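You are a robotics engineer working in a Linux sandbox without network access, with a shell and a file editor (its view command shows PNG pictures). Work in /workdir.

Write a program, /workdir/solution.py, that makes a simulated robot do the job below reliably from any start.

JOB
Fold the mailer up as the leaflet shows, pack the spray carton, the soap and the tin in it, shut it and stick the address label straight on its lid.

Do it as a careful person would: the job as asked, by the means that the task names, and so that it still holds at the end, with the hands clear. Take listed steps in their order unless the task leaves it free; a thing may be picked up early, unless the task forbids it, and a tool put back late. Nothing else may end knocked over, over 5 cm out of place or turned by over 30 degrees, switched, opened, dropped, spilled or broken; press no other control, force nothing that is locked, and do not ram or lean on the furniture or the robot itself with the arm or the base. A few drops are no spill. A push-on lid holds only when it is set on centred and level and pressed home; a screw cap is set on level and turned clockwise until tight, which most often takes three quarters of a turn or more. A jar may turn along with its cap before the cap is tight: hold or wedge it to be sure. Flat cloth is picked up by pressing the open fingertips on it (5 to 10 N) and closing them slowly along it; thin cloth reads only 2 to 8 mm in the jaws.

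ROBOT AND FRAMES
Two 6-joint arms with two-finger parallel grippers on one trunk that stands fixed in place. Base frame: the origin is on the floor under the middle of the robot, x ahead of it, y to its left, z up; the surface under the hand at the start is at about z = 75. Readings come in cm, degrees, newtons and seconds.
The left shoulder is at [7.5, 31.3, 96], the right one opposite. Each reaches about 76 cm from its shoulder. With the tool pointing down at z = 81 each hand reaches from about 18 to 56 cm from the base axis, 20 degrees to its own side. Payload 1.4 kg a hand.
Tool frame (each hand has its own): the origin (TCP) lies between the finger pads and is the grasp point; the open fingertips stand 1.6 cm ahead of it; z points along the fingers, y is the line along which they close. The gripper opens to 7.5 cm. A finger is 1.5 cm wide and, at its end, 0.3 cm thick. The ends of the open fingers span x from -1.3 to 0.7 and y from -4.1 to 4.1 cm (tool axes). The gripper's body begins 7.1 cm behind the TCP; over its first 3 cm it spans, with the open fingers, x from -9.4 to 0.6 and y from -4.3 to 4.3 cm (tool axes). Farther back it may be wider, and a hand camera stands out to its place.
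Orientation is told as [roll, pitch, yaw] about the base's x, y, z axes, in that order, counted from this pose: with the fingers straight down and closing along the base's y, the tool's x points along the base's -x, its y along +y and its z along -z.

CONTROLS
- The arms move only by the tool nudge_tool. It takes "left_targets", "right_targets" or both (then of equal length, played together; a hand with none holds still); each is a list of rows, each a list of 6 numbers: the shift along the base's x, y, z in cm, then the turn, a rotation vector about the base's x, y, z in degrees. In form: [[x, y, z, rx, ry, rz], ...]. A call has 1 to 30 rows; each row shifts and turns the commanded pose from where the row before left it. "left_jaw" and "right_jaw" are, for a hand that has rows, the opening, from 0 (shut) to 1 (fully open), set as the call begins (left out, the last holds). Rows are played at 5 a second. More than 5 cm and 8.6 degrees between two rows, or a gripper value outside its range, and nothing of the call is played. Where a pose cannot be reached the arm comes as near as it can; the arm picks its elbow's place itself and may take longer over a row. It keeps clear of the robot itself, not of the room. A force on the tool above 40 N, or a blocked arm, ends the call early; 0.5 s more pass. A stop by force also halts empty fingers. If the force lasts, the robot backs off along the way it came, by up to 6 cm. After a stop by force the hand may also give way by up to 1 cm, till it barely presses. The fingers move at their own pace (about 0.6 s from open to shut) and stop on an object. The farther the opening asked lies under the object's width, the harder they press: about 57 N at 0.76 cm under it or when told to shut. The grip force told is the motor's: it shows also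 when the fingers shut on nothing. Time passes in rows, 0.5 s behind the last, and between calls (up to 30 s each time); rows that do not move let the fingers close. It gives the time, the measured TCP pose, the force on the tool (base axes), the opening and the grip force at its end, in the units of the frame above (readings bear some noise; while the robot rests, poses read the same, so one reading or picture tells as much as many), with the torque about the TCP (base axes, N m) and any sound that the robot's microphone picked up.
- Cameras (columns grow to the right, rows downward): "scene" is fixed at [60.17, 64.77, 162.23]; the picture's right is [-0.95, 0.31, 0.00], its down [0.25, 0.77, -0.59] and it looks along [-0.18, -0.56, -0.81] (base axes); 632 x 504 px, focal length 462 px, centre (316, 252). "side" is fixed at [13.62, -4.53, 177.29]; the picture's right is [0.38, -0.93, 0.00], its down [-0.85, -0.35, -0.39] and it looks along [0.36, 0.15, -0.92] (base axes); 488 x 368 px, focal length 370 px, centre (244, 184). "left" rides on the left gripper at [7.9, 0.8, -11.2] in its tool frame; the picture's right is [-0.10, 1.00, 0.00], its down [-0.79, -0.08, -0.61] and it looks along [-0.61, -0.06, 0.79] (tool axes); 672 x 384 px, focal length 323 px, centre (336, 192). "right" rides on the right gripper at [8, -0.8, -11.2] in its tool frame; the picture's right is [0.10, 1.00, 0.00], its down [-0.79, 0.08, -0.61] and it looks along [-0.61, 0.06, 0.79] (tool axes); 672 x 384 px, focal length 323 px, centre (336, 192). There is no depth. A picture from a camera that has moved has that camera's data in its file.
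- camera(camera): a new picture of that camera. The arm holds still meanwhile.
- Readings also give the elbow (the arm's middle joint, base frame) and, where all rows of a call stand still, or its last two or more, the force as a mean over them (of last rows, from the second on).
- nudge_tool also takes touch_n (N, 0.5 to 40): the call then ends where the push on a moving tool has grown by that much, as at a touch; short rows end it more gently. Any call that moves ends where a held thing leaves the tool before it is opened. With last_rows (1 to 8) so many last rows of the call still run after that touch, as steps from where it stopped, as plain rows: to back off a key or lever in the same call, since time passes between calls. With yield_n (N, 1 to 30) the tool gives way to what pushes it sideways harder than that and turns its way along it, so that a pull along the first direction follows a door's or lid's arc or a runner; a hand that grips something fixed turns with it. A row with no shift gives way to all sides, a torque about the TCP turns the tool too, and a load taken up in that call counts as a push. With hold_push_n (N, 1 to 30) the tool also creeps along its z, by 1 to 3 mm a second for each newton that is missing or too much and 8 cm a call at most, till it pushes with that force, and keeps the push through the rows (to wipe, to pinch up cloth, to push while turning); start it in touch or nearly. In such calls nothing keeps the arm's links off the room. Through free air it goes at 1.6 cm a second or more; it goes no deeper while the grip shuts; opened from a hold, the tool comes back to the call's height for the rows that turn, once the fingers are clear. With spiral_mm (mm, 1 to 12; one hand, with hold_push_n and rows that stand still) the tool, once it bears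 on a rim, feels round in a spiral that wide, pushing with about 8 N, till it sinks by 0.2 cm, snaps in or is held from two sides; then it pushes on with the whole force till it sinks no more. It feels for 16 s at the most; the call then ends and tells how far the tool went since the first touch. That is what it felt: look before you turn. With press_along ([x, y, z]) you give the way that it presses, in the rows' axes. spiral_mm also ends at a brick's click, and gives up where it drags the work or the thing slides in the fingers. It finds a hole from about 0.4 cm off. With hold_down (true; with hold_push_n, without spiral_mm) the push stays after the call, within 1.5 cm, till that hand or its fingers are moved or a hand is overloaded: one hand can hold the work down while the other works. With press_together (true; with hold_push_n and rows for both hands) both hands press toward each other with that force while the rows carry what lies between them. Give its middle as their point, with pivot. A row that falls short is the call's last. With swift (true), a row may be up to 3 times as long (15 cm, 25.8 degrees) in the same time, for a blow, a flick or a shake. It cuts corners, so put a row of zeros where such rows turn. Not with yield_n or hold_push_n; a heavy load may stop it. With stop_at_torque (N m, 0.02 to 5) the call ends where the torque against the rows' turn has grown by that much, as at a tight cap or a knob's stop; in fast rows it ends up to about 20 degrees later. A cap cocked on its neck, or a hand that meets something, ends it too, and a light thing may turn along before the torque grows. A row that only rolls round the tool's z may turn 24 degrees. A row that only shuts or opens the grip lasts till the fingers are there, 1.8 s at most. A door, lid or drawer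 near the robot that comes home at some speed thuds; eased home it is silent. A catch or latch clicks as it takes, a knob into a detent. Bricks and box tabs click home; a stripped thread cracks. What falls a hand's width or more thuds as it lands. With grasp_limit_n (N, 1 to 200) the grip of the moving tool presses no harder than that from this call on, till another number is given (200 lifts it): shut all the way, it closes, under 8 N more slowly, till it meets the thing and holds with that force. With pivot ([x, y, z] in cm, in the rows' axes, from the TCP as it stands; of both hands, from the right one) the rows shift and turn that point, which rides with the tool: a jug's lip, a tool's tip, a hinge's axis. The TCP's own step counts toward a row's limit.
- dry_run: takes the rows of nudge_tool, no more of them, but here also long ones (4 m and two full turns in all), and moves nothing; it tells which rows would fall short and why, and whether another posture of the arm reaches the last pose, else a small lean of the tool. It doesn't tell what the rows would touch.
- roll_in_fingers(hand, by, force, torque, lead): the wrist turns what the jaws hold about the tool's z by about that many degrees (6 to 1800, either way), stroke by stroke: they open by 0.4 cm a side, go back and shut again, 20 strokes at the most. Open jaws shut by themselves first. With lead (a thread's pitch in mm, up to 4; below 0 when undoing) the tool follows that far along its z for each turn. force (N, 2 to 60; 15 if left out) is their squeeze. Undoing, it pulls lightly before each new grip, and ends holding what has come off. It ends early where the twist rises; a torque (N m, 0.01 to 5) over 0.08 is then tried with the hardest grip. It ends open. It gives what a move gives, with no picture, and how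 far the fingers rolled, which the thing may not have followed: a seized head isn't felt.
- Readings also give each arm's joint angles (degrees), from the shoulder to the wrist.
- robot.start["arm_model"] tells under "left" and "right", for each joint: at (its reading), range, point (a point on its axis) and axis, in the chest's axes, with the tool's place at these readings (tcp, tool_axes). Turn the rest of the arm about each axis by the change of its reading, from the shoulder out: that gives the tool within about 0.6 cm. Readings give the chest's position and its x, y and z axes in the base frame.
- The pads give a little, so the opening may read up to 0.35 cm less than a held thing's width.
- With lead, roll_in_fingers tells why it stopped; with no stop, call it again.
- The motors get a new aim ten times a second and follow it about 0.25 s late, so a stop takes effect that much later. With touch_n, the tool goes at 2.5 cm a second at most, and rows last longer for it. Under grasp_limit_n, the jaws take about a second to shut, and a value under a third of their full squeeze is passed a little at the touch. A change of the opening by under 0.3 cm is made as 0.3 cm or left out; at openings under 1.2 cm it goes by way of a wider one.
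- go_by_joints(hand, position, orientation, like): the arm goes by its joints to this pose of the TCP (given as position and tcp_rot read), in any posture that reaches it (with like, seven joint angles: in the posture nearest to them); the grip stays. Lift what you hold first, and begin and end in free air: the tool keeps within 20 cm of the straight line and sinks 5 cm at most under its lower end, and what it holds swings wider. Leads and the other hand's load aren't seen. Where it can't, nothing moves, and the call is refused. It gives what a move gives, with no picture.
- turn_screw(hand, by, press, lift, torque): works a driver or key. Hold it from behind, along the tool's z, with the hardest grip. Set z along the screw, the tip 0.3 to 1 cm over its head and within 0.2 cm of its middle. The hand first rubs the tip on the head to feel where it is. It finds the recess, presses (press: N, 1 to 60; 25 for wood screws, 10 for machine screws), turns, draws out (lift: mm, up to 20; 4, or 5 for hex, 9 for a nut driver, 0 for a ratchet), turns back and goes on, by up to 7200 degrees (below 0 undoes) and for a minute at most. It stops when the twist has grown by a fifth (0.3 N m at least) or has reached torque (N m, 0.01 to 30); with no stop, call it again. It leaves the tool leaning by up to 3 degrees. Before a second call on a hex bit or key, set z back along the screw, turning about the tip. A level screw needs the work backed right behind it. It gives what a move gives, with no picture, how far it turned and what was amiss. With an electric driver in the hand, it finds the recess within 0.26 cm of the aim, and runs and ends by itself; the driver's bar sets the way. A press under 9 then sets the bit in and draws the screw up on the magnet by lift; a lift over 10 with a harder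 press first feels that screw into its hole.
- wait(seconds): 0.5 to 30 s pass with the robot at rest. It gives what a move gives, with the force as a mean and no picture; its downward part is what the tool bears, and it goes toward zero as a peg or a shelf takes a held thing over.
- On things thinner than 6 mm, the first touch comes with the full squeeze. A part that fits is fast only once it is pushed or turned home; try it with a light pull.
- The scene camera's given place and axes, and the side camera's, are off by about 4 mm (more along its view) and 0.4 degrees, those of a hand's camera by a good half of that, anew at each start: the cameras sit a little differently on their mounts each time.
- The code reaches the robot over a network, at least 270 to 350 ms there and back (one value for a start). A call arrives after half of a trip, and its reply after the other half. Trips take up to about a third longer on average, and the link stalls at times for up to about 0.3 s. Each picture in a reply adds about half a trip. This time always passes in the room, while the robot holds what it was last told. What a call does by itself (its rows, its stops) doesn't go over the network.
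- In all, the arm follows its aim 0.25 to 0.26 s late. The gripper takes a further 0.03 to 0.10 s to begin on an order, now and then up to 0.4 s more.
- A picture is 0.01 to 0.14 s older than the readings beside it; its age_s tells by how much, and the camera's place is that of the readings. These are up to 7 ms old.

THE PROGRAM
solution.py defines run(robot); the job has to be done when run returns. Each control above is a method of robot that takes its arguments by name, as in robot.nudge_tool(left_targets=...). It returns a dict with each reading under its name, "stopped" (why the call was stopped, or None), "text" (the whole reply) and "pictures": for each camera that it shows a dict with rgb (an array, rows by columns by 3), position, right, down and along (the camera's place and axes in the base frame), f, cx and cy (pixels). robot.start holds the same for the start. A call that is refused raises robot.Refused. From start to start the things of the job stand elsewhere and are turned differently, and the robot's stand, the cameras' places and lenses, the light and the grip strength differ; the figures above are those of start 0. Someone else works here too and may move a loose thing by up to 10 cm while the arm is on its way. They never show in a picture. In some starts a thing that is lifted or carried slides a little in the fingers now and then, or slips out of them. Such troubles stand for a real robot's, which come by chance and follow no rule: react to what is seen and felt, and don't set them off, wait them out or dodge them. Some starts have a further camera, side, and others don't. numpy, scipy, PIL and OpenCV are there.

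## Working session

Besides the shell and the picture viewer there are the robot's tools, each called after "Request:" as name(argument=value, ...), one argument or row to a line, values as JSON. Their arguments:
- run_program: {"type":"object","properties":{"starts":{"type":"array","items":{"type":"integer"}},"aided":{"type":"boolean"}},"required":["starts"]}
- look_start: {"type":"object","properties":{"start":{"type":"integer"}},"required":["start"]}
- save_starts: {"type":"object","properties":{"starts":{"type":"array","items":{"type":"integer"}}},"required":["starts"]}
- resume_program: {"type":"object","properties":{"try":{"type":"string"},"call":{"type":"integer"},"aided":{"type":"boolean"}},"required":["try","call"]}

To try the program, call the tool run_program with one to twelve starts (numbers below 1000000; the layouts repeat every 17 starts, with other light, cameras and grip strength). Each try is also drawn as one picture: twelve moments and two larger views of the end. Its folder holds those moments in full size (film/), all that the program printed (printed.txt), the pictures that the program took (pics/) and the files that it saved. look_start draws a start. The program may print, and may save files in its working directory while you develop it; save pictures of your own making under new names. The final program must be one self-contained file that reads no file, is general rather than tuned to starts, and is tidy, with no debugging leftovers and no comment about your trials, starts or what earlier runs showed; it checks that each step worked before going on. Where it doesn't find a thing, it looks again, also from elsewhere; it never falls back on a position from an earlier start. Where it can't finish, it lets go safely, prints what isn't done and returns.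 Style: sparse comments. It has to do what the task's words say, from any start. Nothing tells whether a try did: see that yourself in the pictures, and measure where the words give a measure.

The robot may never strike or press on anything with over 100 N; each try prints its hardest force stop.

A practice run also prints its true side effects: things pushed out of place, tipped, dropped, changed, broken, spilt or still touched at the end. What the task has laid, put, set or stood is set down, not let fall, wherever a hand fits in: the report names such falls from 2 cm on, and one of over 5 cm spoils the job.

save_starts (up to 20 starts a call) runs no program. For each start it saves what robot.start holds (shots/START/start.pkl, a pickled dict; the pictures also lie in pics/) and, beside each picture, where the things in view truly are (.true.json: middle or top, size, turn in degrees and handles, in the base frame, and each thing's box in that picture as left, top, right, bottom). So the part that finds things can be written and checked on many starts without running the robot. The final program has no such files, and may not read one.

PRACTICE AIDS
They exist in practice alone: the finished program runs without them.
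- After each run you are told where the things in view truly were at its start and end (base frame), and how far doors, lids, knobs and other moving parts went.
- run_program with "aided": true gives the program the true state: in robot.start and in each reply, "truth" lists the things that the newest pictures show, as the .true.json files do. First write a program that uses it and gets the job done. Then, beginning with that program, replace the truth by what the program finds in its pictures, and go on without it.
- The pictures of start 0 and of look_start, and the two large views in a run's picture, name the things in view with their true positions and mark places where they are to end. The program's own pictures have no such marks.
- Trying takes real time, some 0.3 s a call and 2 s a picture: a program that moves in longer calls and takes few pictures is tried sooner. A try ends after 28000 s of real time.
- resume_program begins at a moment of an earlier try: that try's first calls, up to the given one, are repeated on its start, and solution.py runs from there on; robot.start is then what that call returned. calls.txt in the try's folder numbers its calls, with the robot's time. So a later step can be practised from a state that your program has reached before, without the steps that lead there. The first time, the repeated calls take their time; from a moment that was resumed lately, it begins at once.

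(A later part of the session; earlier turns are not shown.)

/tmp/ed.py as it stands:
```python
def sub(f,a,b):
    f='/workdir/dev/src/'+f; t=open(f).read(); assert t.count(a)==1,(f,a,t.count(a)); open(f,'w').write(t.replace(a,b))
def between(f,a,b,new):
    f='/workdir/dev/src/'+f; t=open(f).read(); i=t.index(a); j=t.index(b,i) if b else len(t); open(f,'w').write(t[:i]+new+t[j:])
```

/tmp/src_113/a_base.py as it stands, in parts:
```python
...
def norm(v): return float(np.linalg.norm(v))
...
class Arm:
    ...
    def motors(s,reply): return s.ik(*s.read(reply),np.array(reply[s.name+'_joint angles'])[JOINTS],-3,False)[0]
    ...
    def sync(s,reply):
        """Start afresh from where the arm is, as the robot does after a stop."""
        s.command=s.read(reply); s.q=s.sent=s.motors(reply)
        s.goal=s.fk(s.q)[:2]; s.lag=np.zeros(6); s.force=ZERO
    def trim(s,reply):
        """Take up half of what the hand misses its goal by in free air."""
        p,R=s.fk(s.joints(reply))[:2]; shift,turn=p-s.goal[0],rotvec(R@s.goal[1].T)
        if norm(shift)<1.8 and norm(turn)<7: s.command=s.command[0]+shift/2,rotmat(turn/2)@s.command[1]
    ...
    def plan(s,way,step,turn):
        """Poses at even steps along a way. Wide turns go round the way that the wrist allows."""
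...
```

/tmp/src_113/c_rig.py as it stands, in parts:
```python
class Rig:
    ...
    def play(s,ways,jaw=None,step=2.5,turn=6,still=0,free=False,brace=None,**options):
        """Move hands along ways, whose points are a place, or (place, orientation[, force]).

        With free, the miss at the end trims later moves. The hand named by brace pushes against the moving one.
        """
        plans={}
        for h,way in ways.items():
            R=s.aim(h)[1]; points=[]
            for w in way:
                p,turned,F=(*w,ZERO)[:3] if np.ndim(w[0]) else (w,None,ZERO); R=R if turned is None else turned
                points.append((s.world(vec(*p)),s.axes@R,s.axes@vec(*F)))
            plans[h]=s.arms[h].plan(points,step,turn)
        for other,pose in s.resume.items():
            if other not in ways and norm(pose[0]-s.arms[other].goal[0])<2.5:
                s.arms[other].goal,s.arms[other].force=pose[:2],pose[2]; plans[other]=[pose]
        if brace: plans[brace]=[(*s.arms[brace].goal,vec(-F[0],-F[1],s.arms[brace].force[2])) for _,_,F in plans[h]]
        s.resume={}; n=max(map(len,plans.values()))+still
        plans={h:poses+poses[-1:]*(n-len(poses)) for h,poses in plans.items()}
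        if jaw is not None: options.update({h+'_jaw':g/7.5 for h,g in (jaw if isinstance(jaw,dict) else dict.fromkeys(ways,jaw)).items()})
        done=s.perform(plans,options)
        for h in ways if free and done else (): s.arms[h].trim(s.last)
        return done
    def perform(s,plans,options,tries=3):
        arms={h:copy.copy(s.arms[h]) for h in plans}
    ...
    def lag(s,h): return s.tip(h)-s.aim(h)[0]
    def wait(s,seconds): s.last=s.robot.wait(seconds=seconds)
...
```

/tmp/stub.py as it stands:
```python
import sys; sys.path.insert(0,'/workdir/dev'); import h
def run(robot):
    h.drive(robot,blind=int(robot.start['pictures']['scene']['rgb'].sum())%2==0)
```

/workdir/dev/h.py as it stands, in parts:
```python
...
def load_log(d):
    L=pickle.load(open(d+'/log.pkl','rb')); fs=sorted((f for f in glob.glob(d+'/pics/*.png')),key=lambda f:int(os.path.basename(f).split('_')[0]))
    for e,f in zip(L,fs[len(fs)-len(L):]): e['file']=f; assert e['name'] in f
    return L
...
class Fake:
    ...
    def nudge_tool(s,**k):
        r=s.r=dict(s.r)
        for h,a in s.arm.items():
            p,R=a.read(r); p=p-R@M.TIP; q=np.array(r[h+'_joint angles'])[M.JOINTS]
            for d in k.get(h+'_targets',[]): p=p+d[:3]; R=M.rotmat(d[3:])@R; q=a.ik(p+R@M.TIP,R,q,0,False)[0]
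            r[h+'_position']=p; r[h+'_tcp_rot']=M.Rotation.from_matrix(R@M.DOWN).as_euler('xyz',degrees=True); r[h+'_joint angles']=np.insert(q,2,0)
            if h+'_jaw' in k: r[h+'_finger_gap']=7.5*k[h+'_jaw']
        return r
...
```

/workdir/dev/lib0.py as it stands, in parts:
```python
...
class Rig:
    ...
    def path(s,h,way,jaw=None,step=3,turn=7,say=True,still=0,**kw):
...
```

```bash
cd /workdir; grep -h -o ".\{0,120\}joints allow.\{0,200\}" -r runs/0[0-4]*/printed.txt runs/0[0-4]*/o.txt 2>/dev/null | sed -E 's/[0-9.]+/N/g' | sort | uniq -c | sort -rn | head -5; for d in runs/11[235]_*; do grep -E '^#[0-9]+ L(69|70) l' $d/o.txt | tail -2 | sed 's/  */ /g' | cut -d' ' -f7- | tr '\n' ' ' | cut -c1-170; echo; done
cat > solution.py <<'E'
import sys; sys.path.insert(0,'/workdir/dev'); import h,re
def run(robot):
    def show(r): print([l[:260] for l in r['text'].split('\n') if not re.match('truth|right_|chest|left_(el|fi|gr|mo)',l)], r['stopped'])
    show(robot.start)
    show(robot.wait(seconds=15))
    show(robot.nudge_tool(left_targets=[[0]*6]*2))
    show(robot.nudge_tool(left_targets=[[0,0,.5,0,0,0]]*2))
E
```

```text
      3 right joints allow a turn about the tool's z of: [N, N]
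      1 right joints allow a turn about the tool's z of: [N, -N]
e [-0.1 0.1 -0.2] F [ 1 1 11] g 0.0 |  e [0.1 0.3 0.2] F [ 0 -2 -2] g 0.0 |  

e [0.1 0. 0. ] F [ 0 0 11] g 0.0 |  e [0.2 0. 0.3] F [ 0 0 -3] g 0.0 |  

e [-0.1 0.2 -0.4] F [-1 1 10] g 0.0 | lid=92 e [0.2 0.1 0.3] F [-1 -1 -2] g 0.0 | lid=91 

e [-0.1 0.1 -0.3] F [ 2 0 10] g 0.0 |  e [0.1 0.3 0.3] F [-2 0 -3] g 0.0 |  


e [-0.3 0.1 -0.4] F [ 2 0 10] g 0.0 |  e [0.2 0.2 0.2] F [-1 -1 -2] g 0.0 |  

e [-0.2 -0. -0.3] F [-1 0 9] g 0.0 |  e [0.4 0.2 0.5] F [ 3 -1 -1] g 0.0 |  

e [-0.2 0.1 -0.3] F [1 1 9] g 0.0 |  e [0. 0.1 0.4] F [ 0 0 -2] g 0.0 |  

e [-0.8 0.5 -0.7] F [ 1 1 22] g 0.0 |  ] e [0.1 0.3 0.1] F [-1 0 -2] g 0.0 |  

e [-0.8 0.5 -0.7] F [-1 0 20] g 0.0 |  ] e [ 0.1 -0. -0.1] F [ 0 -2 -1] g 0.0 |  

e [-0.9 0.4 -0.8] F [ 1 1 20] g 0.0 |  ] e [-0. -0. -0.] F [-1 0 -3] g 0.0 |  

e [-0.7 0.6 -0.6] F [-1 2 24] g 0.0 |  ] e [-0.3 0.1 -0.2] F [-1 0 -4] g 0.0 | @=(41.0, 1.4, 0, 0) lid=92 

e [-0.6 0.6 -0.3] F [-1 2 22] g 0.0 |  ] e [0.1 0.4 0.1] F [ 0 -1 -2] g 0.0 | lid=92 

e [-0.8 0.5 -0.8] F [ 1 1 19] g 0.0 |  ] e [ 0. -0.1 -0.2] F [ 3 -1 -2] g 0.0 | @=(40.9, 0.6, 1, 0) 


e [-0.8 0.4 -0.6] F [ 1 1 21] g 0.0 |  ] e [0. 0.1 0. ] F [ 4 -1 -1] g 0.0 |  

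e [-0.9 0.4 -0.6] F [ 1 1 20] g 0.0 |  ] e [0.1 0.4 0. ] F [-1 -1 -2] g 0.0 | @=(40.4, 1.1, 0, 0) 

e [-0.7 0.4 -0.7] F [-1 1 19] g 0.0 |  ] e [-0.1 0.3 -0.1] F [ 1 -1 -2] g 0.0 |  

e [-0.8 0.5 -0.7] F [-1 1 21] g 0.0 |  ] e [-0.1 0.5 0.1] F [-2 -1 -2] g 0.0 |  

e [-0.7 0.6 -0.5] F [ 0 1 21] g 0.0 |  ] e [-0.1 0.1 0.1] F [-2 0 -2] g 0.0 | @=(41.1, 0.6, 0, 0) 

e [-0.8 0.5 -0.5] F [-2 2 22] g 0.0 | @=(40.4, 0.8, -1, 0) ] e [0.1 0.4 0. ] F [-1 0 -2] g 0.0 | @=(40.4, 0.7, -1, 0) 

e [-0.9 0.5 -0.7] F [-2 2 19] g 0.0 | linn=92 ] e [-0.4 0.2 0.1] F [ 3 -2 -1] g 0.0 |  

e [-0.7 0.5 -0.5] F [ 0 2 22] g 0.0 |  ] e [ 0.1 0.2 -0. ] F [-1 1 -2] g 0.0 | @=(41.3, 1.0, 0, 0) 

e [-0.7 0.5 0.1] F [-1 2 24] g 0.0 | lid=86 tuck=93 ] e [ 3.9 -3.4 4.8] F [-2 -1 -2] g 0.0 | @=(40.4, 0.2, 0, 0) lid=91 tuck=90 
```

Request:
resume_program(
  try="115_start165",
  call=535,
  aided=true,
)

```text
start 165: the program ran to its end; ended at 961 s after 3 calls; force stops 0; side effects: none; picture: runs/116_start165/film.png
truly, at the start (base frame, cm): mailer middle [28.2, 0.6, 75.1], turned -75.0 degrees; spray carton middle [36.5, 25.9, 75.9], turned -23.0 degrees; mailer inside top [28.6, 0.7, 75.3], turned -75.0 degrees; soap middle [49.7, -15.4, 75.8], turned 119.0 degrees; tin middle [35.9, 42.2, 75.8], turned 61.0 degrees; address label middle [35.2, -30.3, 82.5], turned -102.0 degrees; mailer left back ear middle [33.7, 14.5, 75.1], turned to 0.0 degrees (shut 90.0, open 0.0); mailer left outer wall middle [24.8, 13.4, 75.1], turned to -0.0 degrees (shut 90.0, open 0.0); mailer left wall top middle [23.8, 17.1, 75.1], turned to 0.0 degrees (shut 90.0, open 0.0); mailer left inner wall middle [22.8, 20.7, 75.1], turned to 0.0 degrees (shut 90.0, open 0.0); mailer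 right front ear middle [22.6, -13.3, 75.1], turned to -0.0 degrees (shut 90.0, open 0.0); mailer left lid wing middle [42.7, 16.1, 75.1], turned to 0.0 degrees (shut 90.0, open 0.0); mailer right outer wall middle [31.6, -12.3, 75.1], turned to -0.0 degrees (shut 90.0, open 0.0); mailer back wall middle [37.0, 2.9, 75.1], turned to -0.0 degrees (shut 90.0, open 0.0); mailer front wall middle [19.4, -1.8, 75.1], turned to 0.0 degrees (shut 90.0, open 0.0); mailer left front ear middle [16.4, 9.9, 75.1], turned to -0.0 degrees (shut 90.0, open 0.0)
truly, at the end (base frame, cm): mailer middle [40.3, 0.3, 75.1], turned -90.0 degrees; spray carton middle [43.7, 3.6, 76.2], turned -93.0 degrees; mailer inside top [40.7, 0.3, 75.3], turned -90.0 degrees; soap middle [40.5, -5.6, 76.1], turned 0.0 degrees; tin middle [38.5, 3.2, 76.1], turned 39.0 degrees; address label middle [35.2, -30.3, 82.5], turned -102.0 degrees; mailer left wall top middle [40.3, 9.8, 82.1], turned to 87.5 degrees (shut 90.0, open 0.0); mailer left front ear middle [37.1, 9.7, 78.5], turned to 89.5 degrees (shut 90.0, open 0.0); mailer left lid wing middle [40.4, 9.0, 79.3], turned to 89.2 degrees (shut 90.0, open 0.0); mailer left inner wall middle [40.3, 9.4, 78.7], turned to 91.9 degrees (shut 90.0, open 0.0); mailer left outer wall middle [40.3, 10.1, 78.6], turned to 89.6 degrees (shut 90.0, open 0.0); mailer lid middle [40.4, 0.3, 81.8], turned to 91.4 degrees (shut 90.0, open 0.0); mailer left back ear middle [43.3, 9.8, 78.4], turned to 89.5 degrees (shut 90.0, open 0.0); mailer tuck flap middle [35.0, 0.2, 78.5], turned to 88.3 degrees (shut 90.0, open 0.0); mailer front wall middle [34.7, 0.2, 78.6], turned to 89.4 degrees (shut 90.0, open 0.0); mailer back wall middle [45.9, 0.3, 78.6],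 turned to 91.0 degrees (shut 90.0, open 0.0)
truly, parts that move: mailer left back ear turns from 90 (shut) to 0 (open) degrees: 0 at the start, -0.1 to 172 on the way, 89.5 at the end; mailer left outer wall turns from 90 (shut) to 0 (open) degrees: -0 at the start, -0 to 90.5 on the way, 89.6 at the end; mailer left wall top turns from 90 (shut) to 0 (open) degrees: 0 at the start, 0 to 97.6 on the way, 87.5 at the end; mailer left inner wall turns from 90 (shut) to 0 (open) degrees: 0 at the start, 0 to 109.4 on the way, 91.9 at the end; mailer right front ear turns from 90 (shut) to 0 (open) degrees: -0 at the start, -3.1 to 172 on the way, 89.5 at the end; mailer left lid wing turns from 90 (shut) to 0 (open) degrees: 0 at the start, 0 to 164.3 on the way, 89.2 at the end; mailer right outer wall turns from 90 (shut) to 0 (open) degrees: -0 at the start, -0.1 to 90.7 on the way, 89.6 at the end; mailer back wall turns from 90 (shut) to 0 (open) degrees: -0 at the start, -0 to 92.4 on the way, 91 at the end
['t: 941.4', 'left_position: [36.82, 7.26, 84.24]', 'left_tcp_rot: [-2.2, -36.0, -87.3]', 'left_wrist_force: [-2.0, 2.6, 23.3]', 'left_joint angles: [27.9, 21.2, 0.0, 114.5, 26.0, 58.4, -54.8]', "left joints allow a turn about the tool's z of: [60.0, -180.0]"] None
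['t: 957.3', 'left_position: [36.85, 7.22, 83.72]', 'left_tcp_rot: [-2.2, -36.0, -87.3]', 'left_wrist_force: [0.0, 1.7, 20.9]', 'left_mean force: [-0.63, 1.92, 21.01]', 'left_joint angles: [28.0, 21.9, 0.0, 114.9, 25.0, 58.4, -54.8]'] None
['t: 959.1', 'left_position: [37.07, 7.05, 83.93]', 'left_tcp_rot: [-1.6, -36.7, -87.5]', 'left_wrist_force: [-0.7, -0.7, 0.2]', 'left_mean force: [-0.26, 0.38, 0.61]', 'left_joint angles: [27.8, 21.7, 0.0, 114.8, 24.5, 58.0, -54.7]', "left joints allow a turn about the tool's z of: [60.0, -180.0]"] None
['t: 960.4', 'left_position: [36.68, 7.28, 83.95]', 'left_tcp_rot: [-2.9, -36.1, -86.8]', 'left_wrist_force: [-0.6, 0.0, -2.3]', 'left_joint angles: [27.8, 21.6, 0.0, 114.7, 25.9, 58.0, -54.8]', "left joints allow a turn about the tool's z of: [60.0, -180.0]"] None
```

```bash
cd /workdir; cat > solution.py <<'E'
def run(robot):
    def show(n,r): print(n,r['t'],r['left_position'],r['left_tcp_rot'],r['left_wrist_force'],r['stopped'])
    show('start',robot.start)
    for _ in range(3): show('zero',robot.nudge_tool(left_targets=[[0]*6]*25))
    show('deeper',robot.nudge_tool(left_targets=[[-.3,.3,-.4,0,0,0]]*2))
    show('zero',robot.nudge_tool(left_targets=[[0]*6]*2))
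    show('wait',robot.wait(seconds=10))
    show('zero',robot.nudge_tool(left_targets=[[0]*6]*2))
    show('deeper',robot.nudge_tool(left_targets=[[-.3,.3,-.4,0,0,0]]*2))
    show('zero',robot.nudge_tool(left_targets=[[0]*6]*2))
    show('deeper',robot.nudge_tool(left_targets=[[-.3,.3,-.4,0,0,0]]*2))
    show('zero',robot.nudge_tool(left_targets=[[0]*6]*2))
E
```

```text
(no output)
```

Request:
resume_program(
  try="115_start165",
  call=535,
)

```text
start 165: the program ran to its end; ended at 978 s after 11 calls; force stops 1, the hardest at 40 N; side effects: order box lid is still touched; picture: runs/117_start165/film.png
truly, at the start (base frame, cm): mailer middle [28.2, 0.6, 75.1], turned -75.0 degrees; spray carton middle [36.5, 25.9, 75.9], turned -23.0 degrees; mailer inside top [28.6, 0.7, 75.3], turned -75.0 degrees; soap middle [49.7, -15.4, 75.8], turned 119.0 degrees; tin middle [35.9, 42.2, 75.8], turned 61.0 degrees; address label middle [35.2, -30.3, 82.5], turned -102.0 degrees; mailer left back ear middle [33.7, 14.5, 75.1], turned to 0.0 degrees (shut 90.0, open 0.0); mailer left outer wall middle [24.8, 13.4, 75.1], turned to -0.0 degrees (shut 90.0, open 0.0); mailer left wall top middle [23.8, 17.1, 75.1], turned to 0.0 degrees (shut 90.0, open 0.0); mailer left inner wall middle [22.8, 20.7, 75.1], turned to 0.0 degrees (shut 90.0, open 0.0); mailer right front ear middle [22.6, -13.3, 75.1], turned to -0.0 degrees (shut 90.0, open 0.0); mailer left lid wing middle [42.7, 16.1, 75.1], turned to 0.0 degrees (shut 90.0, open 0.0); mailer right outer wall middle [31.6, -12.3, 75.1], turned to -0.0 degrees (shut 90.0, open 0.0); mailer back wall middle [37.0, 2.9, 75.1], turned to -0.0 degrees (shut 90.0, open 0.0); mailer front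 wall middle [19.4, -1.8, 75.1], turned to 0.0 degrees (shut 90.0, open 0.0); mailer left front ear middle [16.4, 9.9, 75.1], turned to -0.0 degrees (shut 90.0, open 0.0)
truly, at the end (base frame, cm): address label middle [35.2, -30.3, 82.5], turned -102.0 degrees; mailer left wall top middle [40.3, 9.8, 82.1], turned to 87.5 degrees (shut 90.0, open 0.0); mailer left lid wing middle [40.5, 9.0, 79.3], turned to 89.2 degrees (shut 90.0, open 0.0); mailer left inner wall middle [40.3, 9.4, 78.7], turned to 91.9 degrees (shut 90.0, open 0.0); mailer left outer wall middle [40.3, 10.1, 78.6], turned to 89.6 degrees (shut 90.0, open 0.0); mailer lid middle [40.4, 0.2, 81.8], turned to 91.5 degrees (shut 90.0, open 0.0); mailer tuck flap middle [35.0, 0.2, 78.5], turned to 88.1 degrees (shut 90.0, open 0.0); mailer front wall middle [34.7, 0.2, 78.6], turned to 89.4 degrees (shut 90.0, open 0.0); mailer back wall middle [45.9, 0.3, 78.6], turned to 91.0 degrees (shut 90.0, open 0.0); mailer right wall top middle [40.4, -9.3, 82.1], turned to 88.1 degrees (shut 90.0, open 0.0); label feeder middle [39.4, -31.1, 78.7], turned -102.0 degrees; mailer right outer wall middle [40.4, -9.6, 78.6], turned to 89.6 degrees (shut 90.0, open 0.0); mailer right lid wing middle [40.6, -8.5, 79.3], turned to 89.2 degrees (shut 90.0, open 0.0); mailer right inner wall middle [40.4, -8.9, 78.7], turned to 91.3 degrees (shut 90.0, open 0.0); mailer leaflet middle [69.3, 4.0, 88.3], turned -91.0 degrees
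truly, parts that move: mailer left back ear turns from 90 (shut) to 0 (open) degrees: 0 at the start, 0 to 0 on the way, 0 at the end; mailer left outer wall turns from 90 (shut) to 0 (open) degrees: -0 at the start, -0 to 89.6 on the way, 89.6 at the end; mailer left wall top turns from 90 (shut) to 0 (open) degrees: 0 at the start, 0 to 87.6 on the way, 87.5 at the end; mailer left inner wall turns from 90 (shut) to 0 (open) degrees: 0 at the start, 0 to 91.9 on the way, 91.9 at the end; mailer right front ear turns from 90 (shut) to 0 (open) degrees: -0 at the start, -0 to -0 on the way, -0 at the end; mailer left lid wing turns from 90 (shut) to 0 (open) degrees: 0 at the start, 0 to 89.3 on the way, 89.2 at the end; mailer right outer wall turns from 90 (shut) to 0 (open) degrees: -0 at the start, -0 to 89.6 on the way, 89.6 at the end; mailer back wall turns from 90 (shut) to 0 (open) degrees: -0 at the start, -0 to 91.1 on the way, 91 at the end
start 941.4 [36.82, 7.26, 84.24] [-2.2, -36.0, -87.3] [-2.0, 2.6, 23.3] None
zero 947.3 [36.84, 7.23, 83.73] [-2.2, -36.0, -87.3] [0.2, 1.7, 20.3] None
zero 953.3 [36.85, 7.23, 83.72] [-2.2, -36.0, -87.3] [-1.0, 2.0, 20.5] None
zero 958.0 [37.02, 6.95, 83.97] [-1.9, -37.1, -87.5] [0.3, 0.7, 0.0] stopped in row 20 (left hand): the force on the tool passed its limit at 40 N (the readings are from after the stop); the commanded pose is now the measured one
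deeper 959.3 [37.06, 7.2, 83.85] [-0.3, -37.4, -88.2] [2.2, -0.8, 5.5] None
zero 960.6 [37.06, 7.2, 83.85] [-0.3, -37.4, -88.2] [1.9, -0.1, 5.2] None
wait 971.5 [37.05, 7.19, 83.85] [-0.3, -37.5, -88.3] [2.2, -0.6, 5.3] None
zero 972.7 [37.05, 7.19, 83.85] [-0.3, -37.5, -88.3] [2.2, 0.3, 4.7] None
deeper 974.0 [37.03, 7.28, 83.76] [1.2, -38.8, -89.4] [2.4, 0.3, 9.0] None
zero 975.3 [37.01, 7.27, 83.77] [1.2, -38.8, -89.4] [1.7, -0.2, 8.0] None
deeper 976.6 [36.97, 7.34, 83.74] [2.8, -40.2, -90.7] [2.4, 0.3, 10.5] None
zero 977.9 [36.96, 7.34, 83.74] [2.8, -40.2, -90.7] [1.8, -0.4, 11.0] None
```

```bash
cd /workdir; cat > solution.py <<'E'
def run(robot):
    def show(n,r): print(n,r['t'],r['left_position'],r['left_wrist_force'],r['left_moment'],r['left_joint angles'],r['stopped']); return r['stopped']
    show('deeper',robot.nudge_tool(left_targets=[[-.3,.3,-.4,0,0,0]]*2))
    for _ in range(6):
        if show('zero',robot.nudge_tool(left_targets=[[0]*6]*25)): break
    show('again',robot.nudge_tool(left_targets=[[-3.7/4,3.6/4,-5/4,-.7,2.9,1.1]]*4))
    for _ in range(6):
        if show('zero',robot.nudge_tool(left_targets=[[0]*6]*25)): break
E
```

```text
(no output)
```

Request:
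resume_program(
  try="115_start165",
  call=535,
)

```text
start 165: the program ran to its end; ended at 1015 s after 14 calls; force stops 0; side effects: order box lid is still touched; picture: runs/118_start165/film.png
truly, at the start (base frame, cm): mailer middle [28.2, 0.6, 75.1], turned -75.0 degrees; spray carton middle [36.5, 25.9, 75.9], turned -23.0 degrees; mailer inside top [28.6, 0.7, 75.3], turned -75.0 degrees; soap middle [49.7, -15.4, 75.8], turned 119.0 degrees; tin middle [35.9, 42.2, 75.8], turned 61.0 degrees; address label middle [35.2, -30.3, 82.5], turned -102.0 degrees; mailer left back ear middle [33.7, 14.5, 75.1], turned to 0.0 degrees (shut 90.0, open 0.0); mailer left outer wall middle [24.8, 13.4, 75.1], turned to -0.0 degrees (shut 90.0, open 0.0); mailer left wall top middle [23.8, 17.1, 75.1], turned to 0.0 degrees (shut 90.0, open 0.0); mailer left inner wall middle [22.8, 20.7, 75.1], turned to 0.0 degrees (shut 90.0, open 0.0); mailer right front ear middle [22.6, -13.3, 75.1], turned to -0.0 degrees (shut 90.0, open 0.0); mailer left lid wing middle [42.7, 16.1, 75.1], turned to 0.0 degrees (shut 90.0, open 0.0); mailer right outer wall middle [31.6, -12.3, 75.1], turned to -0.0 degrees (shut 90.0, open 0.0); mailer back wall middle [37.0, 2.9, 75.1], turned to -0.0 degrees (shut 90.0, open 0.0); mailer front wall middle [19.4, -1.8, 75.1], turned to 0.0 degrees (shut 90.0, open 0.0); mailer left front ear middle [16.4, 9.9, 75.1], turned to -0.0 degrees (shut 90.0, open 0.0)
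truly, at the end (base frame, cm): address label middle [35.2, -30.3, 82.5], turned -102.0 degrees; mailer left wall top middle [40.3, 9.7, 82.1], turned to 87.5 degrees (shut 90.0, open 0.0); mailer left lid wing middle [40.5, 9.0, 79.3], turned to 89.2 degrees (shut 90.0, open 0.0); mailer left inner wall middle [40.3, 9.4, 78.7], turned to 91.9 degrees (shut 90.0, open 0.0); mailer left outer wall middle [40.3, 10.1, 78.6], turned to 89.6 degrees (shut 90.0, open 0.0); mailer lid middle [40.4, 0.2, 81.8], turned to 91.5 degrees (shut 90.0, open 0.0); mailer tuck flap middle [35.0, 0.2, 78.5], turned to 88.1 degrees (shut 90.0, open 0.0); mailer front wall middle [34.7, 0.2, 78.6], turned to 89.4 degrees (shut 90.0, open 0.0); mailer back wall middle [46.0, 0.3, 78.6], turned to 91.0 degrees (shut 90.0, open 0.0); mailer right wall top middle [40.4, -9.3, 82.1], turned to 88.1 degrees (shut 90.0, open 0.0); mailer right lid wing middle [40.6, -8.5, 79.3], turned to 89.2 degrees (shut 90.0, open 0.0); label feeder middle [39.4, -31.1, 78.7], turned -102.0 degrees; mailer right inner wall middle [40.4, -8.9, 78.7], turned to 91.3 degrees (shut 90.0, open 0.0); mailer right outer wall middle [40.4, -9.6, 78.6], turned to 89.6 degrees (shut 90.0, open 0.0); mailer leaflet middle [69.3, 4.0, 88.3], turned -91.0 degrees
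truly, parts that move: mailer left back ear turns from 90 (shut) to 0 (open) degrees: 0 at the start, 0 to 0 on the way, 0 at the end; mailer left outer wall turns from 90 (shut) to 0 (open) degrees: -0 at the start, -0 to 89.6 on the way, 89.6 at the end; mailer left wall top turns from 90 (shut) to 0 (open) degrees: 0 at the start, 0 to 87.6 on the way, 87.5 at the end; mailer left inner wall turns from 90 (shut) to 0 (open) degrees: 0 at the start, 0 to 91.9 on the way, 91.9 at the end; mailer right front ear turns from 90 (shut) to 0 (open) degrees: -0 at the start, -0 to -0 on the way, -0 at the end; mailer left lid wing turns from 90 (shut) to 0 (open) degrees: 0 at the start, 0 to 89.3 on the way, 89.2 at the end; mailer right outer wall turns from 90 (shut) to 0 (open) degrees: -0 at the start, -0 to 89.6 on the way, 89.6 at the end; mailer back wall turns from 90 (shut) to 0 (open) degrees: -0 at the start, -0 to 91.1 on the way, 91 at the end
deeper 942.7 [36.55, 7.43, 83.63] [-1.6, 2.9, 27.2] [0.12, 0.0, 0.04] [27.7, 21.0, 0.0, 116.6, 23.7, 58.0, -54.9] None
zero 948.7 [36.65, 7.37, 83.49] [-2.3, 1.9, 24.3] [0.05, 0.07, 0.03] [27.7, 21.1, 0.0, 116.8, 22.9, 57.9, -54.9] None
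zero 954.6 [36.73, 7.43, 83.37] [-1.4, 2.7, 23.0] [0.06, 0.05, 0.04] [27.7, 21.3, 0.0, 116.9, 22.6, 58.0, -54.9] None
zero 960.5 [36.75, 7.42, 83.38] [-1.4, 2.2, 24.7] [0.09, 0.03, 0.04] [27.6, 21.3, 0.0, 116.9, 22.5, 58.0, -54.9] None
zero 966.4 [36.76, 7.41, 83.38] [-0.9, 2.7, 25.0] [0.08, 0.05, 0.05] [27.6, 21.3, 0.0, 116.9, 22.5, 58.0, -55.0] None
zero 972.3 [36.77, 7.4, 83.38] [-2.2, 1.7, 24.2] [0.08, 0.03, 0.01] [27.6, 21.3, 0.0, 116.9, 22.4, 58.0, -55.0] None
zero 978.2 [36.78, 7.39, 83.39] [-1.9, 2.3, 23.7] [0.06, 0.06, 0.03] [27.6, 21.3, 0.0, 116.9, 22.4, 58.0, -55.0] None
again 979.9 [36.16, 6.5, 82.42] [-0.9, -0.9, 37.2] [-0.11, -0.02, 0.05] [21.0, 26.8, 0.0, 119.7, 15.1, 36.7, -57.8] None
zero 985.8 [35.83, 6.44, 82.38] [-1.3, -0.7, 36.2] [-0.09, -0.06, 0.09] [20.7, 27.2, 0.0, 119.8, 15.4, 35.1, -57.8] None
zero 991.6 [35.83, 6.44, 82.38] [-1.3, -0.6, 36.2] [-0.14, -0.03, 0.08] [20.7, 27.2, 0.0, 119.8, 15.4, 35.1, -57.8] None
zero 997.5 [35.83, 6.44, 82.38] [-0.8, -1.4, 35.9] [-0.12, -0.04, 0.09] [20.7, 27.2, 0.0, 119.8, 15.4, 35.0, -57.8] None
zero 1003.4 [35.83, 6.44, 82.38] [-1.8, -1.9, 35.2] [-0.13, -0.05, 0.07] [20.7, 27.3, 0.0, 119.9, 15.3, 34.9, -57.8] None
zero 1009.4 [35.83, 6.45, 82.38] [-1.5, -0.3, 35.9] [-0.13, -0.02, 0.06] [20.6, 27.3, 0.0, 119.9, 15.3, 34.9, -57.8] None
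zero 1015.2 [35.83, 6.45, 82.38] [-0.6, -0.9, 34.8] [-0.13, -0.02, 0.03] [20.6, 27.3, 0.0, 119.9, 15.3, 34.8, -57.8] None
```

```bash
cd /workdir; cat > /tmp/r1.py <<'E'
import sys,glob; sys.path.insert(0,'/workdir/dev'); import h,numpy as np
M=h.M; R_=[]
for d in sorted(glob.glob('/workdir/runs/11[35]_*')):
    L=h.load_log(d); seen=set(); out=[]
    for e in L:
        r=e['rig']
        for hn,a in r.arms.items():
            key=(hn,tuple(r.last[hn+'_position']))
            if key in seen: continue
            seen.add(key); q=a.motors(r.last); p,R,pts,ax=a.fk(q,False); p=p-R@M.TIP
            load=np.cross(ax,p-pts)@r.last[hn+'_wrist_force']/100+ax@r.last[hn+'_moment']
            res=a.sent-q+np.degrees(load/M.STIFFNESS)
            imp=a.fk(q-np.degrees(load/M.STIFFNESS),False)[0]-a.command[0]
            out.append((np.abs(res).max(),M.norm(imp),e['n'],hn[0],np.round(res,1),round(M.norm(a.force))))
            if not(d.endswith('165') and e['n']>535): R_.append(np.r_[res,imp])
    out.sort(key=lambda o:-o[1]); print(d[-12:],[(round(o[0],1),round(o[1],1),o[2],o[3],o[5]) for o in out[:3]])
R_=np.array(R_); print(R_.mean(0),R_.std(0))
E
python3 /tmp/r1.py 2>&1 | sed 's/np.float64//g'
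```

```text
113_start119 [((8.1), 5.8, 325, 'l', 0), ((8.2), 5.3, 9, 'r', 0), ((8.3), 5.2, 479, 'r', 0)]
113_start120 [((9.9), 7.6, 33, 'l', 0), ((7.9), 5.6, 237, 'r', 0), ((8.3), 5.5, 416, 'r', 0)]
113_start121 [((8.3), 5.8, 331, 'l', 0), ((9.0), 5.8, 21, 'l', 0), ((8.3), 5.3, 341, 'l', 0)]
113_start122 [((7.4), 5.6, 210, 'r', 0), ((8.7), 5.4, 503, 'r', 0), ((7.1), 5.0, 332, 'l', 0)]
113_start125 [((12.8), 8.5, 336, 'l', 0), ((9.3), 6.7, 265, 'r', 0), ((8.8), 6.3, 226, 'r', 0)]
113_start126 [((9.7), 6.6, 223, 'r', 0), ((9.1), 6.1, 345, 'l', 0), ((9.0), 6.0, 394, 'r', 0)]
113_start130 [((12.4), 8.2, 408, 'r', 0), ((8.7), 6.2, 286, 'r', 0), ((8.4), 5.5, 114, 'r', 0)]
113_start132 [((10.3), 8.2, 42, 'r', 0), ((10.6), 7.6, 33, 'l', 0), ((10.0), 6.9, 40, 'r', 0)]
115_start153 [((8.8), 6.0, 523, 'r', 0), ((6.9), 5.2, 260, 'r', 0), ((6.7), 5.0, 355, 'l', 0)]
115_start154 [((8.8), 5.8, 105, 'r', 0), ((8.1), 5.5, 74, 'l', 0), ((7.2), 5.2, 368, 'l', 0)]
115_start155 [((10.6), 7.3, 32, 'l', 0), ((8.7), 5.7, 248, 'r', 0), ((7.7), 5.5, 375, 'l', 0)]
115_start156 [((7.9), 5.1, 539, 'r', 0), ((6.3), 4.8, 229, 'r', 0), ((7.6), 4.8, 270, 'r', 0)]
115_start157 [((9.7), 7.7, 351, 'l', 0), ((10.1), 6.5, 375, 'r', 0), ((9.6), 6.2, 349, 'l', 0)]
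115_start161 [((9.7), 5.8, 324, 'l', 0), ((9.0), 5.7, 21, 'l', 0), ((8.9), 5.6, 326, 'l', 0)]
115_start162 [((10.4), 7.5, 246, 'r', 0), ((10.5), 6.9, 22, 'l', 0), ((8.7), 6.9, 288, 'r', 0)]
115_start165 [((12.3), 10.9, 539, 'l', 0), ((12.4), 10.7, 579, 'l', 0), ((36.5), 9.5, 555, 'l', 0)]
[-0.    0.35  0.35  1.25  0.07  0.06  0.72  0.11  0.47] [0.37 0.82 0.69 3.5  0.89 0.63 1.72 0.92 1.02]
```

```bash
cd /workdir; python3 - <<'E'
import re,glob,numpy as np,collections
C=collections.defaultdict(list)
for d in sorted(glob.glob('/workdir/runs/11[235]_*')):
    stage=''
    for l in open(d+'/o.txt'):
        if l.startswith('=='): stage=l.split(' call')[0][3:]
        m=re.match(r'#(\d+) L(\d+) (.) \[.*?\] e \[(.*?)\]',l)
        if m and not (d.endswith('165') and int(m[1])>535):
            e=np.linalg.norm([float(x) for x in m[4].split()])
            if e>2.3: C[stage,m[2]].append((d[-3:],int(m[1]),round(float(e),1)))
for k,v in C.items(): print(k,len(v),v[:6])
E
```

```text
('drag', '85') 3 [('114', 66, 2.4), ('126', 56, 3.0), ('132', 54, 2.4)]
('pack spray carton', '29') 1 [('114', 478, 3.1)]
('insist bar_walls', '170') 1 [('130', 321, 7.7)]
('let go', '156') 5 [('130', 377, 2.3), ('130', 378, 2.9), ('130', 379, 3.5), ('130', 380, 3.9), ('130', 381, 4.1)]
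('let go', '157') 1 [('130', 382, 4.2)]
```

```bash
cd /workdir; python3 - <<'E'
import sys; sys.path.insert(0,'/tmp')
from ed import *
sub('c_rig.py',"""        for h in ways if free and done else (): s.arms[h].trim(s.last)
        return done
""","""        for h in ways if free and done else (): s.settle(h)
        return done
    def settle(s,h):
        \"\"\"Learn from a miss in free air. A wide one means that the robot has dropped a push between two calls.\"\"\"
        arm=s.arms[h]; goal=(*arm.goal,ZERO)
        if norm(s.lag(h))<3 or norm(s.last[h+'_wrist_force'])>11: return arm.trim(s.last)
        arm.sync(s.last); s.perform({h:arm.plan([goal],2,5)},{})
""")
E
cp /tmp/stub.py solution.py
```

```text
(no output)
```

Request:
run_program(
  starts=[176,177,183,184,185,182,181,175,180,186,179,171],
  aided=true,
)

```text
start 176: the program ran to its end; ended at 632 s after 349 calls; force stops 0; side effects: order box right side is still touched; order box right inner is still touched; order box left front ear is still touched; order box left back ear is still touched; order box right roll is still touched; picture: runs/119_start176/film.png
truly, at the start (base frame, cm): mailer middle [27.8, 7.2, 75.1], turned -88.0 degrees; spray carton middle [53.5, 29.5, 75.9], turned 62.0 degrees; mailer inside top [28.2, 7.2, 75.3], turned -88.0 degrees; soap middle [31.9, -28.6, 75.8], turned 1.0 degrees; tin middle [49.7, 40.5, 75.8], turned 170.0 degrees; address label middle [43.6, -26.1, 82.5], turned -72.0 degrees; mailer right outer wall middle [28.1, -6.1, 75.1], turned to -0.0 degrees (shut 90.0, open 0.0); mailer right wall top middle [28.2, -9.9, 75.1], turned to 0.0 degrees (shut 90.0, open 0.0); mailer right inner wall middle [28.3, -13.6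, 75.1], turned to 0.0 degrees (shut 90.0, open 0.0); mailer right front ear middle [19.1, -5.1, 75.1], turned to -0.0 degrees (shut 90.0, open 0.0); mailer right back ear middle [37.0, -4.6, 75.1], turned to 0.0 degrees (shut 90.0, open 0.0); mailer front wall middle [18.7, 6.9, 75.1], turned to -0.0 degrees (shut 90.0, open 0.0); mailer back wall middle [36.9, 7.4, 75.1], turned to -0.0 degrees (shut 90.0, open 0.0); mailer left inner wall middle [27.2, 28.0, 75.1], turned to 0.0 degrees (shut 90.0, open 0.0); mailer right lid wing middle [46.1, -3.6, 75.1], turned to 0.0 degrees (shut 90.0, open 0.0); mailer left wall top middle [27.3, 24.3, 75.1], turned to 0.0 degrees (shut 90.0, open 0.0)
truly, at the end (base frame, cm): mailer middle [41.6, 17.9, 75.1], turned -90.0 degrees; spray carton middle [56.7, 36.4, 75.9], turned 70.0 degrees; mailer inside top [42.0, 17.9, 75.3], turned -90.0 degrees; soap middle [29.4, -32.1, 75.8], turned -4.0 degrees; tin middle [49.8, 47.6, 75.8], turned 180.0 degrees; address label middle [43.6, -26.1, 82.5], turned -72.0 degrees; mailer right outer wall middle [41.6, 8.1, 78.6], turned to 90.1 degrees (shut 90.0, open 0.0); mailer right inner wall middle [41.6, 8.7, 78.9], turned to 114.5 degrees (shut 90.0, open 0.0); mailer right back ear middle [45.3, 8.4, 78.8], turned to 90.0 degrees (shut 90.0, open 0.0); mailer right wall top middle [41.6, 8.4, 82.2], turned to 65.4 degrees (shut 90.0, open 0.0); mailer right front ear middle [38.5, 8.4, 78.5], turned to 89.6 degrees (shut 90.0, open 0.0); mailer left front ear middle [38.5, 27.3, 78.5], turned to 93.1 degrees (shut 90.0, open 0.0); mailer left back ear middle [45.3, 27.7, 78.8], turned to 84.7 degrees (shut 90.0, open 0.0); mailer front wall middle [36.0, 17.9, 78.6], turned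 to 89.8 degrees (shut 90.0, open 0.0); mailer back wall middle [47.8, 17.9, 78.6], turned to 80.9 degrees (shut 90.0, open 0.0); mailer lid middle [49.3, 17.9, 87.4], turned to -0.5 degrees (shut 90.0, open 0.0)
truly, parts that move: mailer right outer wall turns from 90 (shut) to 0 (open) degrees: -0 at the start, -0 to 90.7 on the way, 90.1 at the end; mailer right wall top turns from 90 (shut) to 0 (open) degrees: 0 at the start, 0 to 65.5 on the way, 65.4 at the end; mailer right inner wall turns from 90 (shut) to 0 (open) degrees: 0 at the start, 0 to 124.4 on the way, 114.5 at the end; mailer right front ear turns from 90 (shut) to 0 (open) degrees: -0 at the start, -2 to 172 on the way, 89.6 at the end; mailer right back ear turns from 90 (shut) to 0 (open) degrees: 0 at the start, -0.1 to 172 on the way, 90 at the end; mailer front wall turns from 90 (shut) to 0 (open) degrees: -0 at the start, -0 to 135.5 on the way, 89.8 at the end; mailer back wall turns from 90 (shut) to 0 (open) degrees: -0 at the start, -0 to 92.4 on the way, 80.9 at the end; mailer left inner wall turns from 90 (shut) to 0 (open) degrees: 0 at the start, 0 to 50 on the way, 21.7 at the end

start 177: the program ran to its end; ended at 1007 s after 578 calls; force stops 0; side effects: none; picture: runs/119_start177/film.png
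truly, at the start (base frame, cm): mailer middle [36.8, 10.4, 75.1], turned -85.0 degrees; spray carton middle [45.5, 42.3, 75.9], turned -72.0 degrees; mailer inside top [37.2, 10.5, 75.3], turned -85.0 degrees; soap middle [35.1, -20.7, 75.8], turned -83.0 degrees; tin middle [59.7, 29.3, 75.8], turned 119.0 degrees; address label middle [44.9, -27.3, 82.5], turned -75.0 degrees; mailer left outer wall middle [35.7, 23.7, 75.1], turned to -0.0 degrees (shut 90.0, open 0.0); mailer right inner wall middle [38.6, -10.3, 75.1], turned to 0.0 degrees (shut 90.0, open 0.0); mailer right wall top middle [38.3, -6.6, 75.1], turned to 0.0 degrees (shut 90.0, open 0.0); mailer right front ear middle [28.9, -2.3, 75.1], turned to -0.0 degrees (shut 90.0, open 0.0); mailer right outer wall middle [37.9, -2.8, 75.1], turned to -0.0 degrees (shut 90.0, open 0.0); mailer left front ear middle [26.9, 21.6, 75.1], turned to -0.0 degrees (shut 90.0, open 0.0); mailer left wall top middle [35.4, 27.5, 75.1], turned to 0.0 degrees (shut 90.0, open 0.0); mailer left back ear middle [44.7, 23.2, 75.1], turned to 0.0 degrees (shut 90.0, open 0.0); mailer front wall middle [27.8, 9.7, 75.1], turned to -0.0 degrees (shut 90.0, open 0.0); mailer left inner wall middle [35.0, 31.2, 75.1], turned to 0.0 degrees (shut 90.0, open 0.0)
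truly, at the end (base frame, cm): address label middle [41.1, -1.8, 82.2], turned -89.0 degrees; mailer right wall top middle [41.5, -9.2, 82.1], turned to 88.1 degrees (shut 90.0, open 0.0); mailer left wall top middle [40.6, 9.8, 82.1], turned to 87.2 degrees (shut 90.0, open 0.0); mailer right front ear middle [38.3, -9.4, 78.5], turned to 89.5 degrees (shut 90.0, open 0.0); mailer left front ear middle [37.5, 9.6, 78.5], turned to 89.6 degrees (shut 90.0, open 0.0); mailer right outer wall middle [41.5, -9.6, 78.6], turned to 89.6 degrees (shut 90.0, open 0.0); mailer right lid wing middle [41.5, -8.5, 79.5], turned to 89.1 degrees (shut 90.0, open 0.0); mailer left outer wall middle [40.6, 10.1, 78.6], turned to 89.6 degrees (shut 90.0, open 0.0); mailer left lid wing middle [40.7, 9.0, 79.5], turned to 89.1 degrees (shut 90.0, open 0.0); mailer right inner wall middle [41.5, -8.9, 78.7], turned to 91.3 degrees (shut 90.0, open 0.0); mailer left inner wall middle [40.6, 9.4, 78.7], turned to 92.2 degrees (shut 90.0, open 0.0); label feeder middle [49.0, -26.1, 78.7], turned -75.0 degrees; mailer lid middle [41.1, 0.3, 82.0], turned to 89.1 degrees (shut 90.0, open 0.0); mailer tuck flap middle [35.7, 0.0, 78.9], turned to 90.6 degrees (shut 90.0, open 0.0); mailer front wall middle [35.4, 0.0, 78.6], turned to 89.2 degrees (shut 90.0, open 0.0); mailer back wall middle [46.6, 0.5, 78.6], turned to 91.1 degrees (shut 90.0, open 0.0)
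truly, parts that move: mailer left outer wall turns from 90 (shut) to 0 (open) degrees: -0 at the start, -0.1 to 90.4 on the way, 89.6 at the end; mailer right inner wall turns from 90 (shut) to 0 (open) degrees: 0 at the start, 0 to 110.6 on the way, 91.3 at the end; mailer right wall top turns from 90 (shut) to 0 (open) degrees: 0 at the start, 0 to 90.8 on the way, 88.1 at the end; mailer right front ear turns from 90 (shut) to 0 (open) degrees: -0 at the start, -3.1 to 172 on the way, 89.5 at the end; mailer right outer wall turns from 90 (shut) to 0 (open) degrees: -0 at the start, -0.1 to 90.4 on the way, 89.6 at the end; mailer left front ear turns from 90 (shut) to 0 (open) degrees: -0 at the start, -3.1 to 172 on the way, 89.6 at the end; mailer left wall top turns from 90 (shut) to 0 (open) degrees: 0 at the start, 0 to 96.8 on the way, 87.2 at the end; mailer left back ear turns from 90 (shut) to 0 (open) degrees: 0 at the start, 0 to 172 on the way, 89.5 at the end

start 183: the program ran to its end; ended at 1096 s after 607 calls; force stops 2, the hardest at 40 N; side effects: none; picture: runs/119_start183/film.png
truly, at the start (base frame, cm): mailer middle [43.5, -3.3, 75.1], turned -96.0 degrees; spray carton middle [43.5, 29.9, 75.9], turned -137.0 degrees; mailer inside top [43.9, -3.3, 75.3], turned -96.0 degrees; soap middle [67.0, -25.2, 75.8], turned 6.0 degrees; tin middle [62.4, 20.8, 75.8], turned 147.0 degrees; address label middle [61.2, -37.2, 82.5], turned -86.0 degrees; mailer left front ear middle [35.7, 9.5, 75.1], turned to -0.0 degrees (shut 90.0, open 0.0); mailer front wall middle [34.4, -2.4, 75.1], turned to 0.0 degrees (shut 90.0, open 0.0); mailer left outer wall middle [44.8, 10.0, 75.1], turned to -0.0 degrees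 (shut 90.0, open 0.0); mailer left wall top middle [45.1, 13.7, 75.1], turned to 0.0 degrees (shut 90.0, open 0.0); mailer left inner wall middle [45.5, 17.4, 75.1], turned to 0.0 degrees (shut 90.0, open 0.0); mailer left back ear middle [53.6, 7.8, 75.1], turned to 0.0 degrees (shut 90.0, open 0.0); mailer right front ear middle [33.4, -14.4, 75.1], turned to -0.0 degrees (shut 90.0, open 0.0); mailer back wall middle [52.6, -4.2, 75.1], turned to -0.0 degrees (shut 90.0, open 0.0); mailer right inner wall middle [41.5, -24.0, 75.1], turned to 0.0 degrees (shut 90.0, open 0.0); mailer right outer wall middle [42.2, -16.5, 75.1], turned to -0.0 degrees (shut 90.0, open 0.0)
truly, at the end (base frame, cm): address label middle [41.2, -2.2, 82.0], turned -89.0 degrees; mailer right wall top middle [41.4, -9.2, 82.1], turned to 87.3 degrees (shut 90.0, open 0.0); mailer left wall top middle [41.0, 9.9, 82.1], turned to 88.8 degrees (shut 90.0, open 0.0); mailer right outer wall middle [41.4, -9.5, 78.6], turned to 89.6 degrees (shut 90.0, open 0.0); mailer left outer wall middle [41.0, 10.2, 78.6], turned to 89.6 degrees (shut 90.0, open 0.0); mailer right lid wing middle [41.5, -8.4, 79.3], turned to 89.2 degrees (shut 90.0, open 0.0); mailer right inner wall middle [41.4, -8.8, 78.7], turned to 92.1 degrees (shut 90.0, open 0.0); mailer left lid wing middle [41.2, 9.0, 79.3], turned to 89.7 degrees (shut 90.0, open 0.0); mailer left inner wall middle [41.0, 9.5, 78.7], turned to 90.6 degrees (shut 90.0, open 0.0); mailer lid middle [41.2, 0.3, 81.8], turned to 91.5 degrees (shut 90.0, open 0.0); mailer front wall middle [35.5, 0.2, 78.6], turned to 89.4 degrees (shut 90.0, open 0.0); mailer tuck flap middle [35.8, 0.2, 78.5], turned to 88.1 degrees (shut 90.0, open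 0.0); mailer back wall middle [46.8, 0.4, 78.6], turned to 90.9 degrees (shut 90.0, open 0.0); label feeder middle [65.5, -36.9, 78.7], turned -86.0 degrees
truly, parts that move: mailer left front ear turns from 90 (shut) to 0 (open) degrees: -0 at the start, -0 to 172 on the way, 89.6 at the end; mailer front wall turns from 90 (shut) to 0 (open) degrees: 0 at the start, 0 to 131 on the way, 89.4 at the end; mailer left outer wall turns from 90 (shut) to 0 (open) degrees: -0 at the start, -0 to 90.6 on the way, 89.6 at the end; mailer left wall top turns from 90 (shut) to 0 (open) degrees: 0 at the start, 0 to 96.6 on the way, 88.8 at the end; mailer left inner wall turns from 90 (shut) to 0 (open) degrees: 0 at the start, 0 to 108.5 on the way, 90.6 at the end; mailer left back ear turns from 90 (shut) to 0 (open) degrees: 0 at the start, 0 to 172 on the way, 89.5 at the end; mailer right front ear turns from 90 (shut) to 0 (open) degrees: -0 at the start, -1.8 to 172 on the way, 89.5 at the end; mailer back wall turns from 90 (shut) to 0 (open) degrees: -0 at the start, -0 to 92.4 on the way, 90.9 at the end

start 184: the program ran to its end; ended at 918 s after 519 calls; force stops 0; side effects: none; picture: runs/119_start184/film.png
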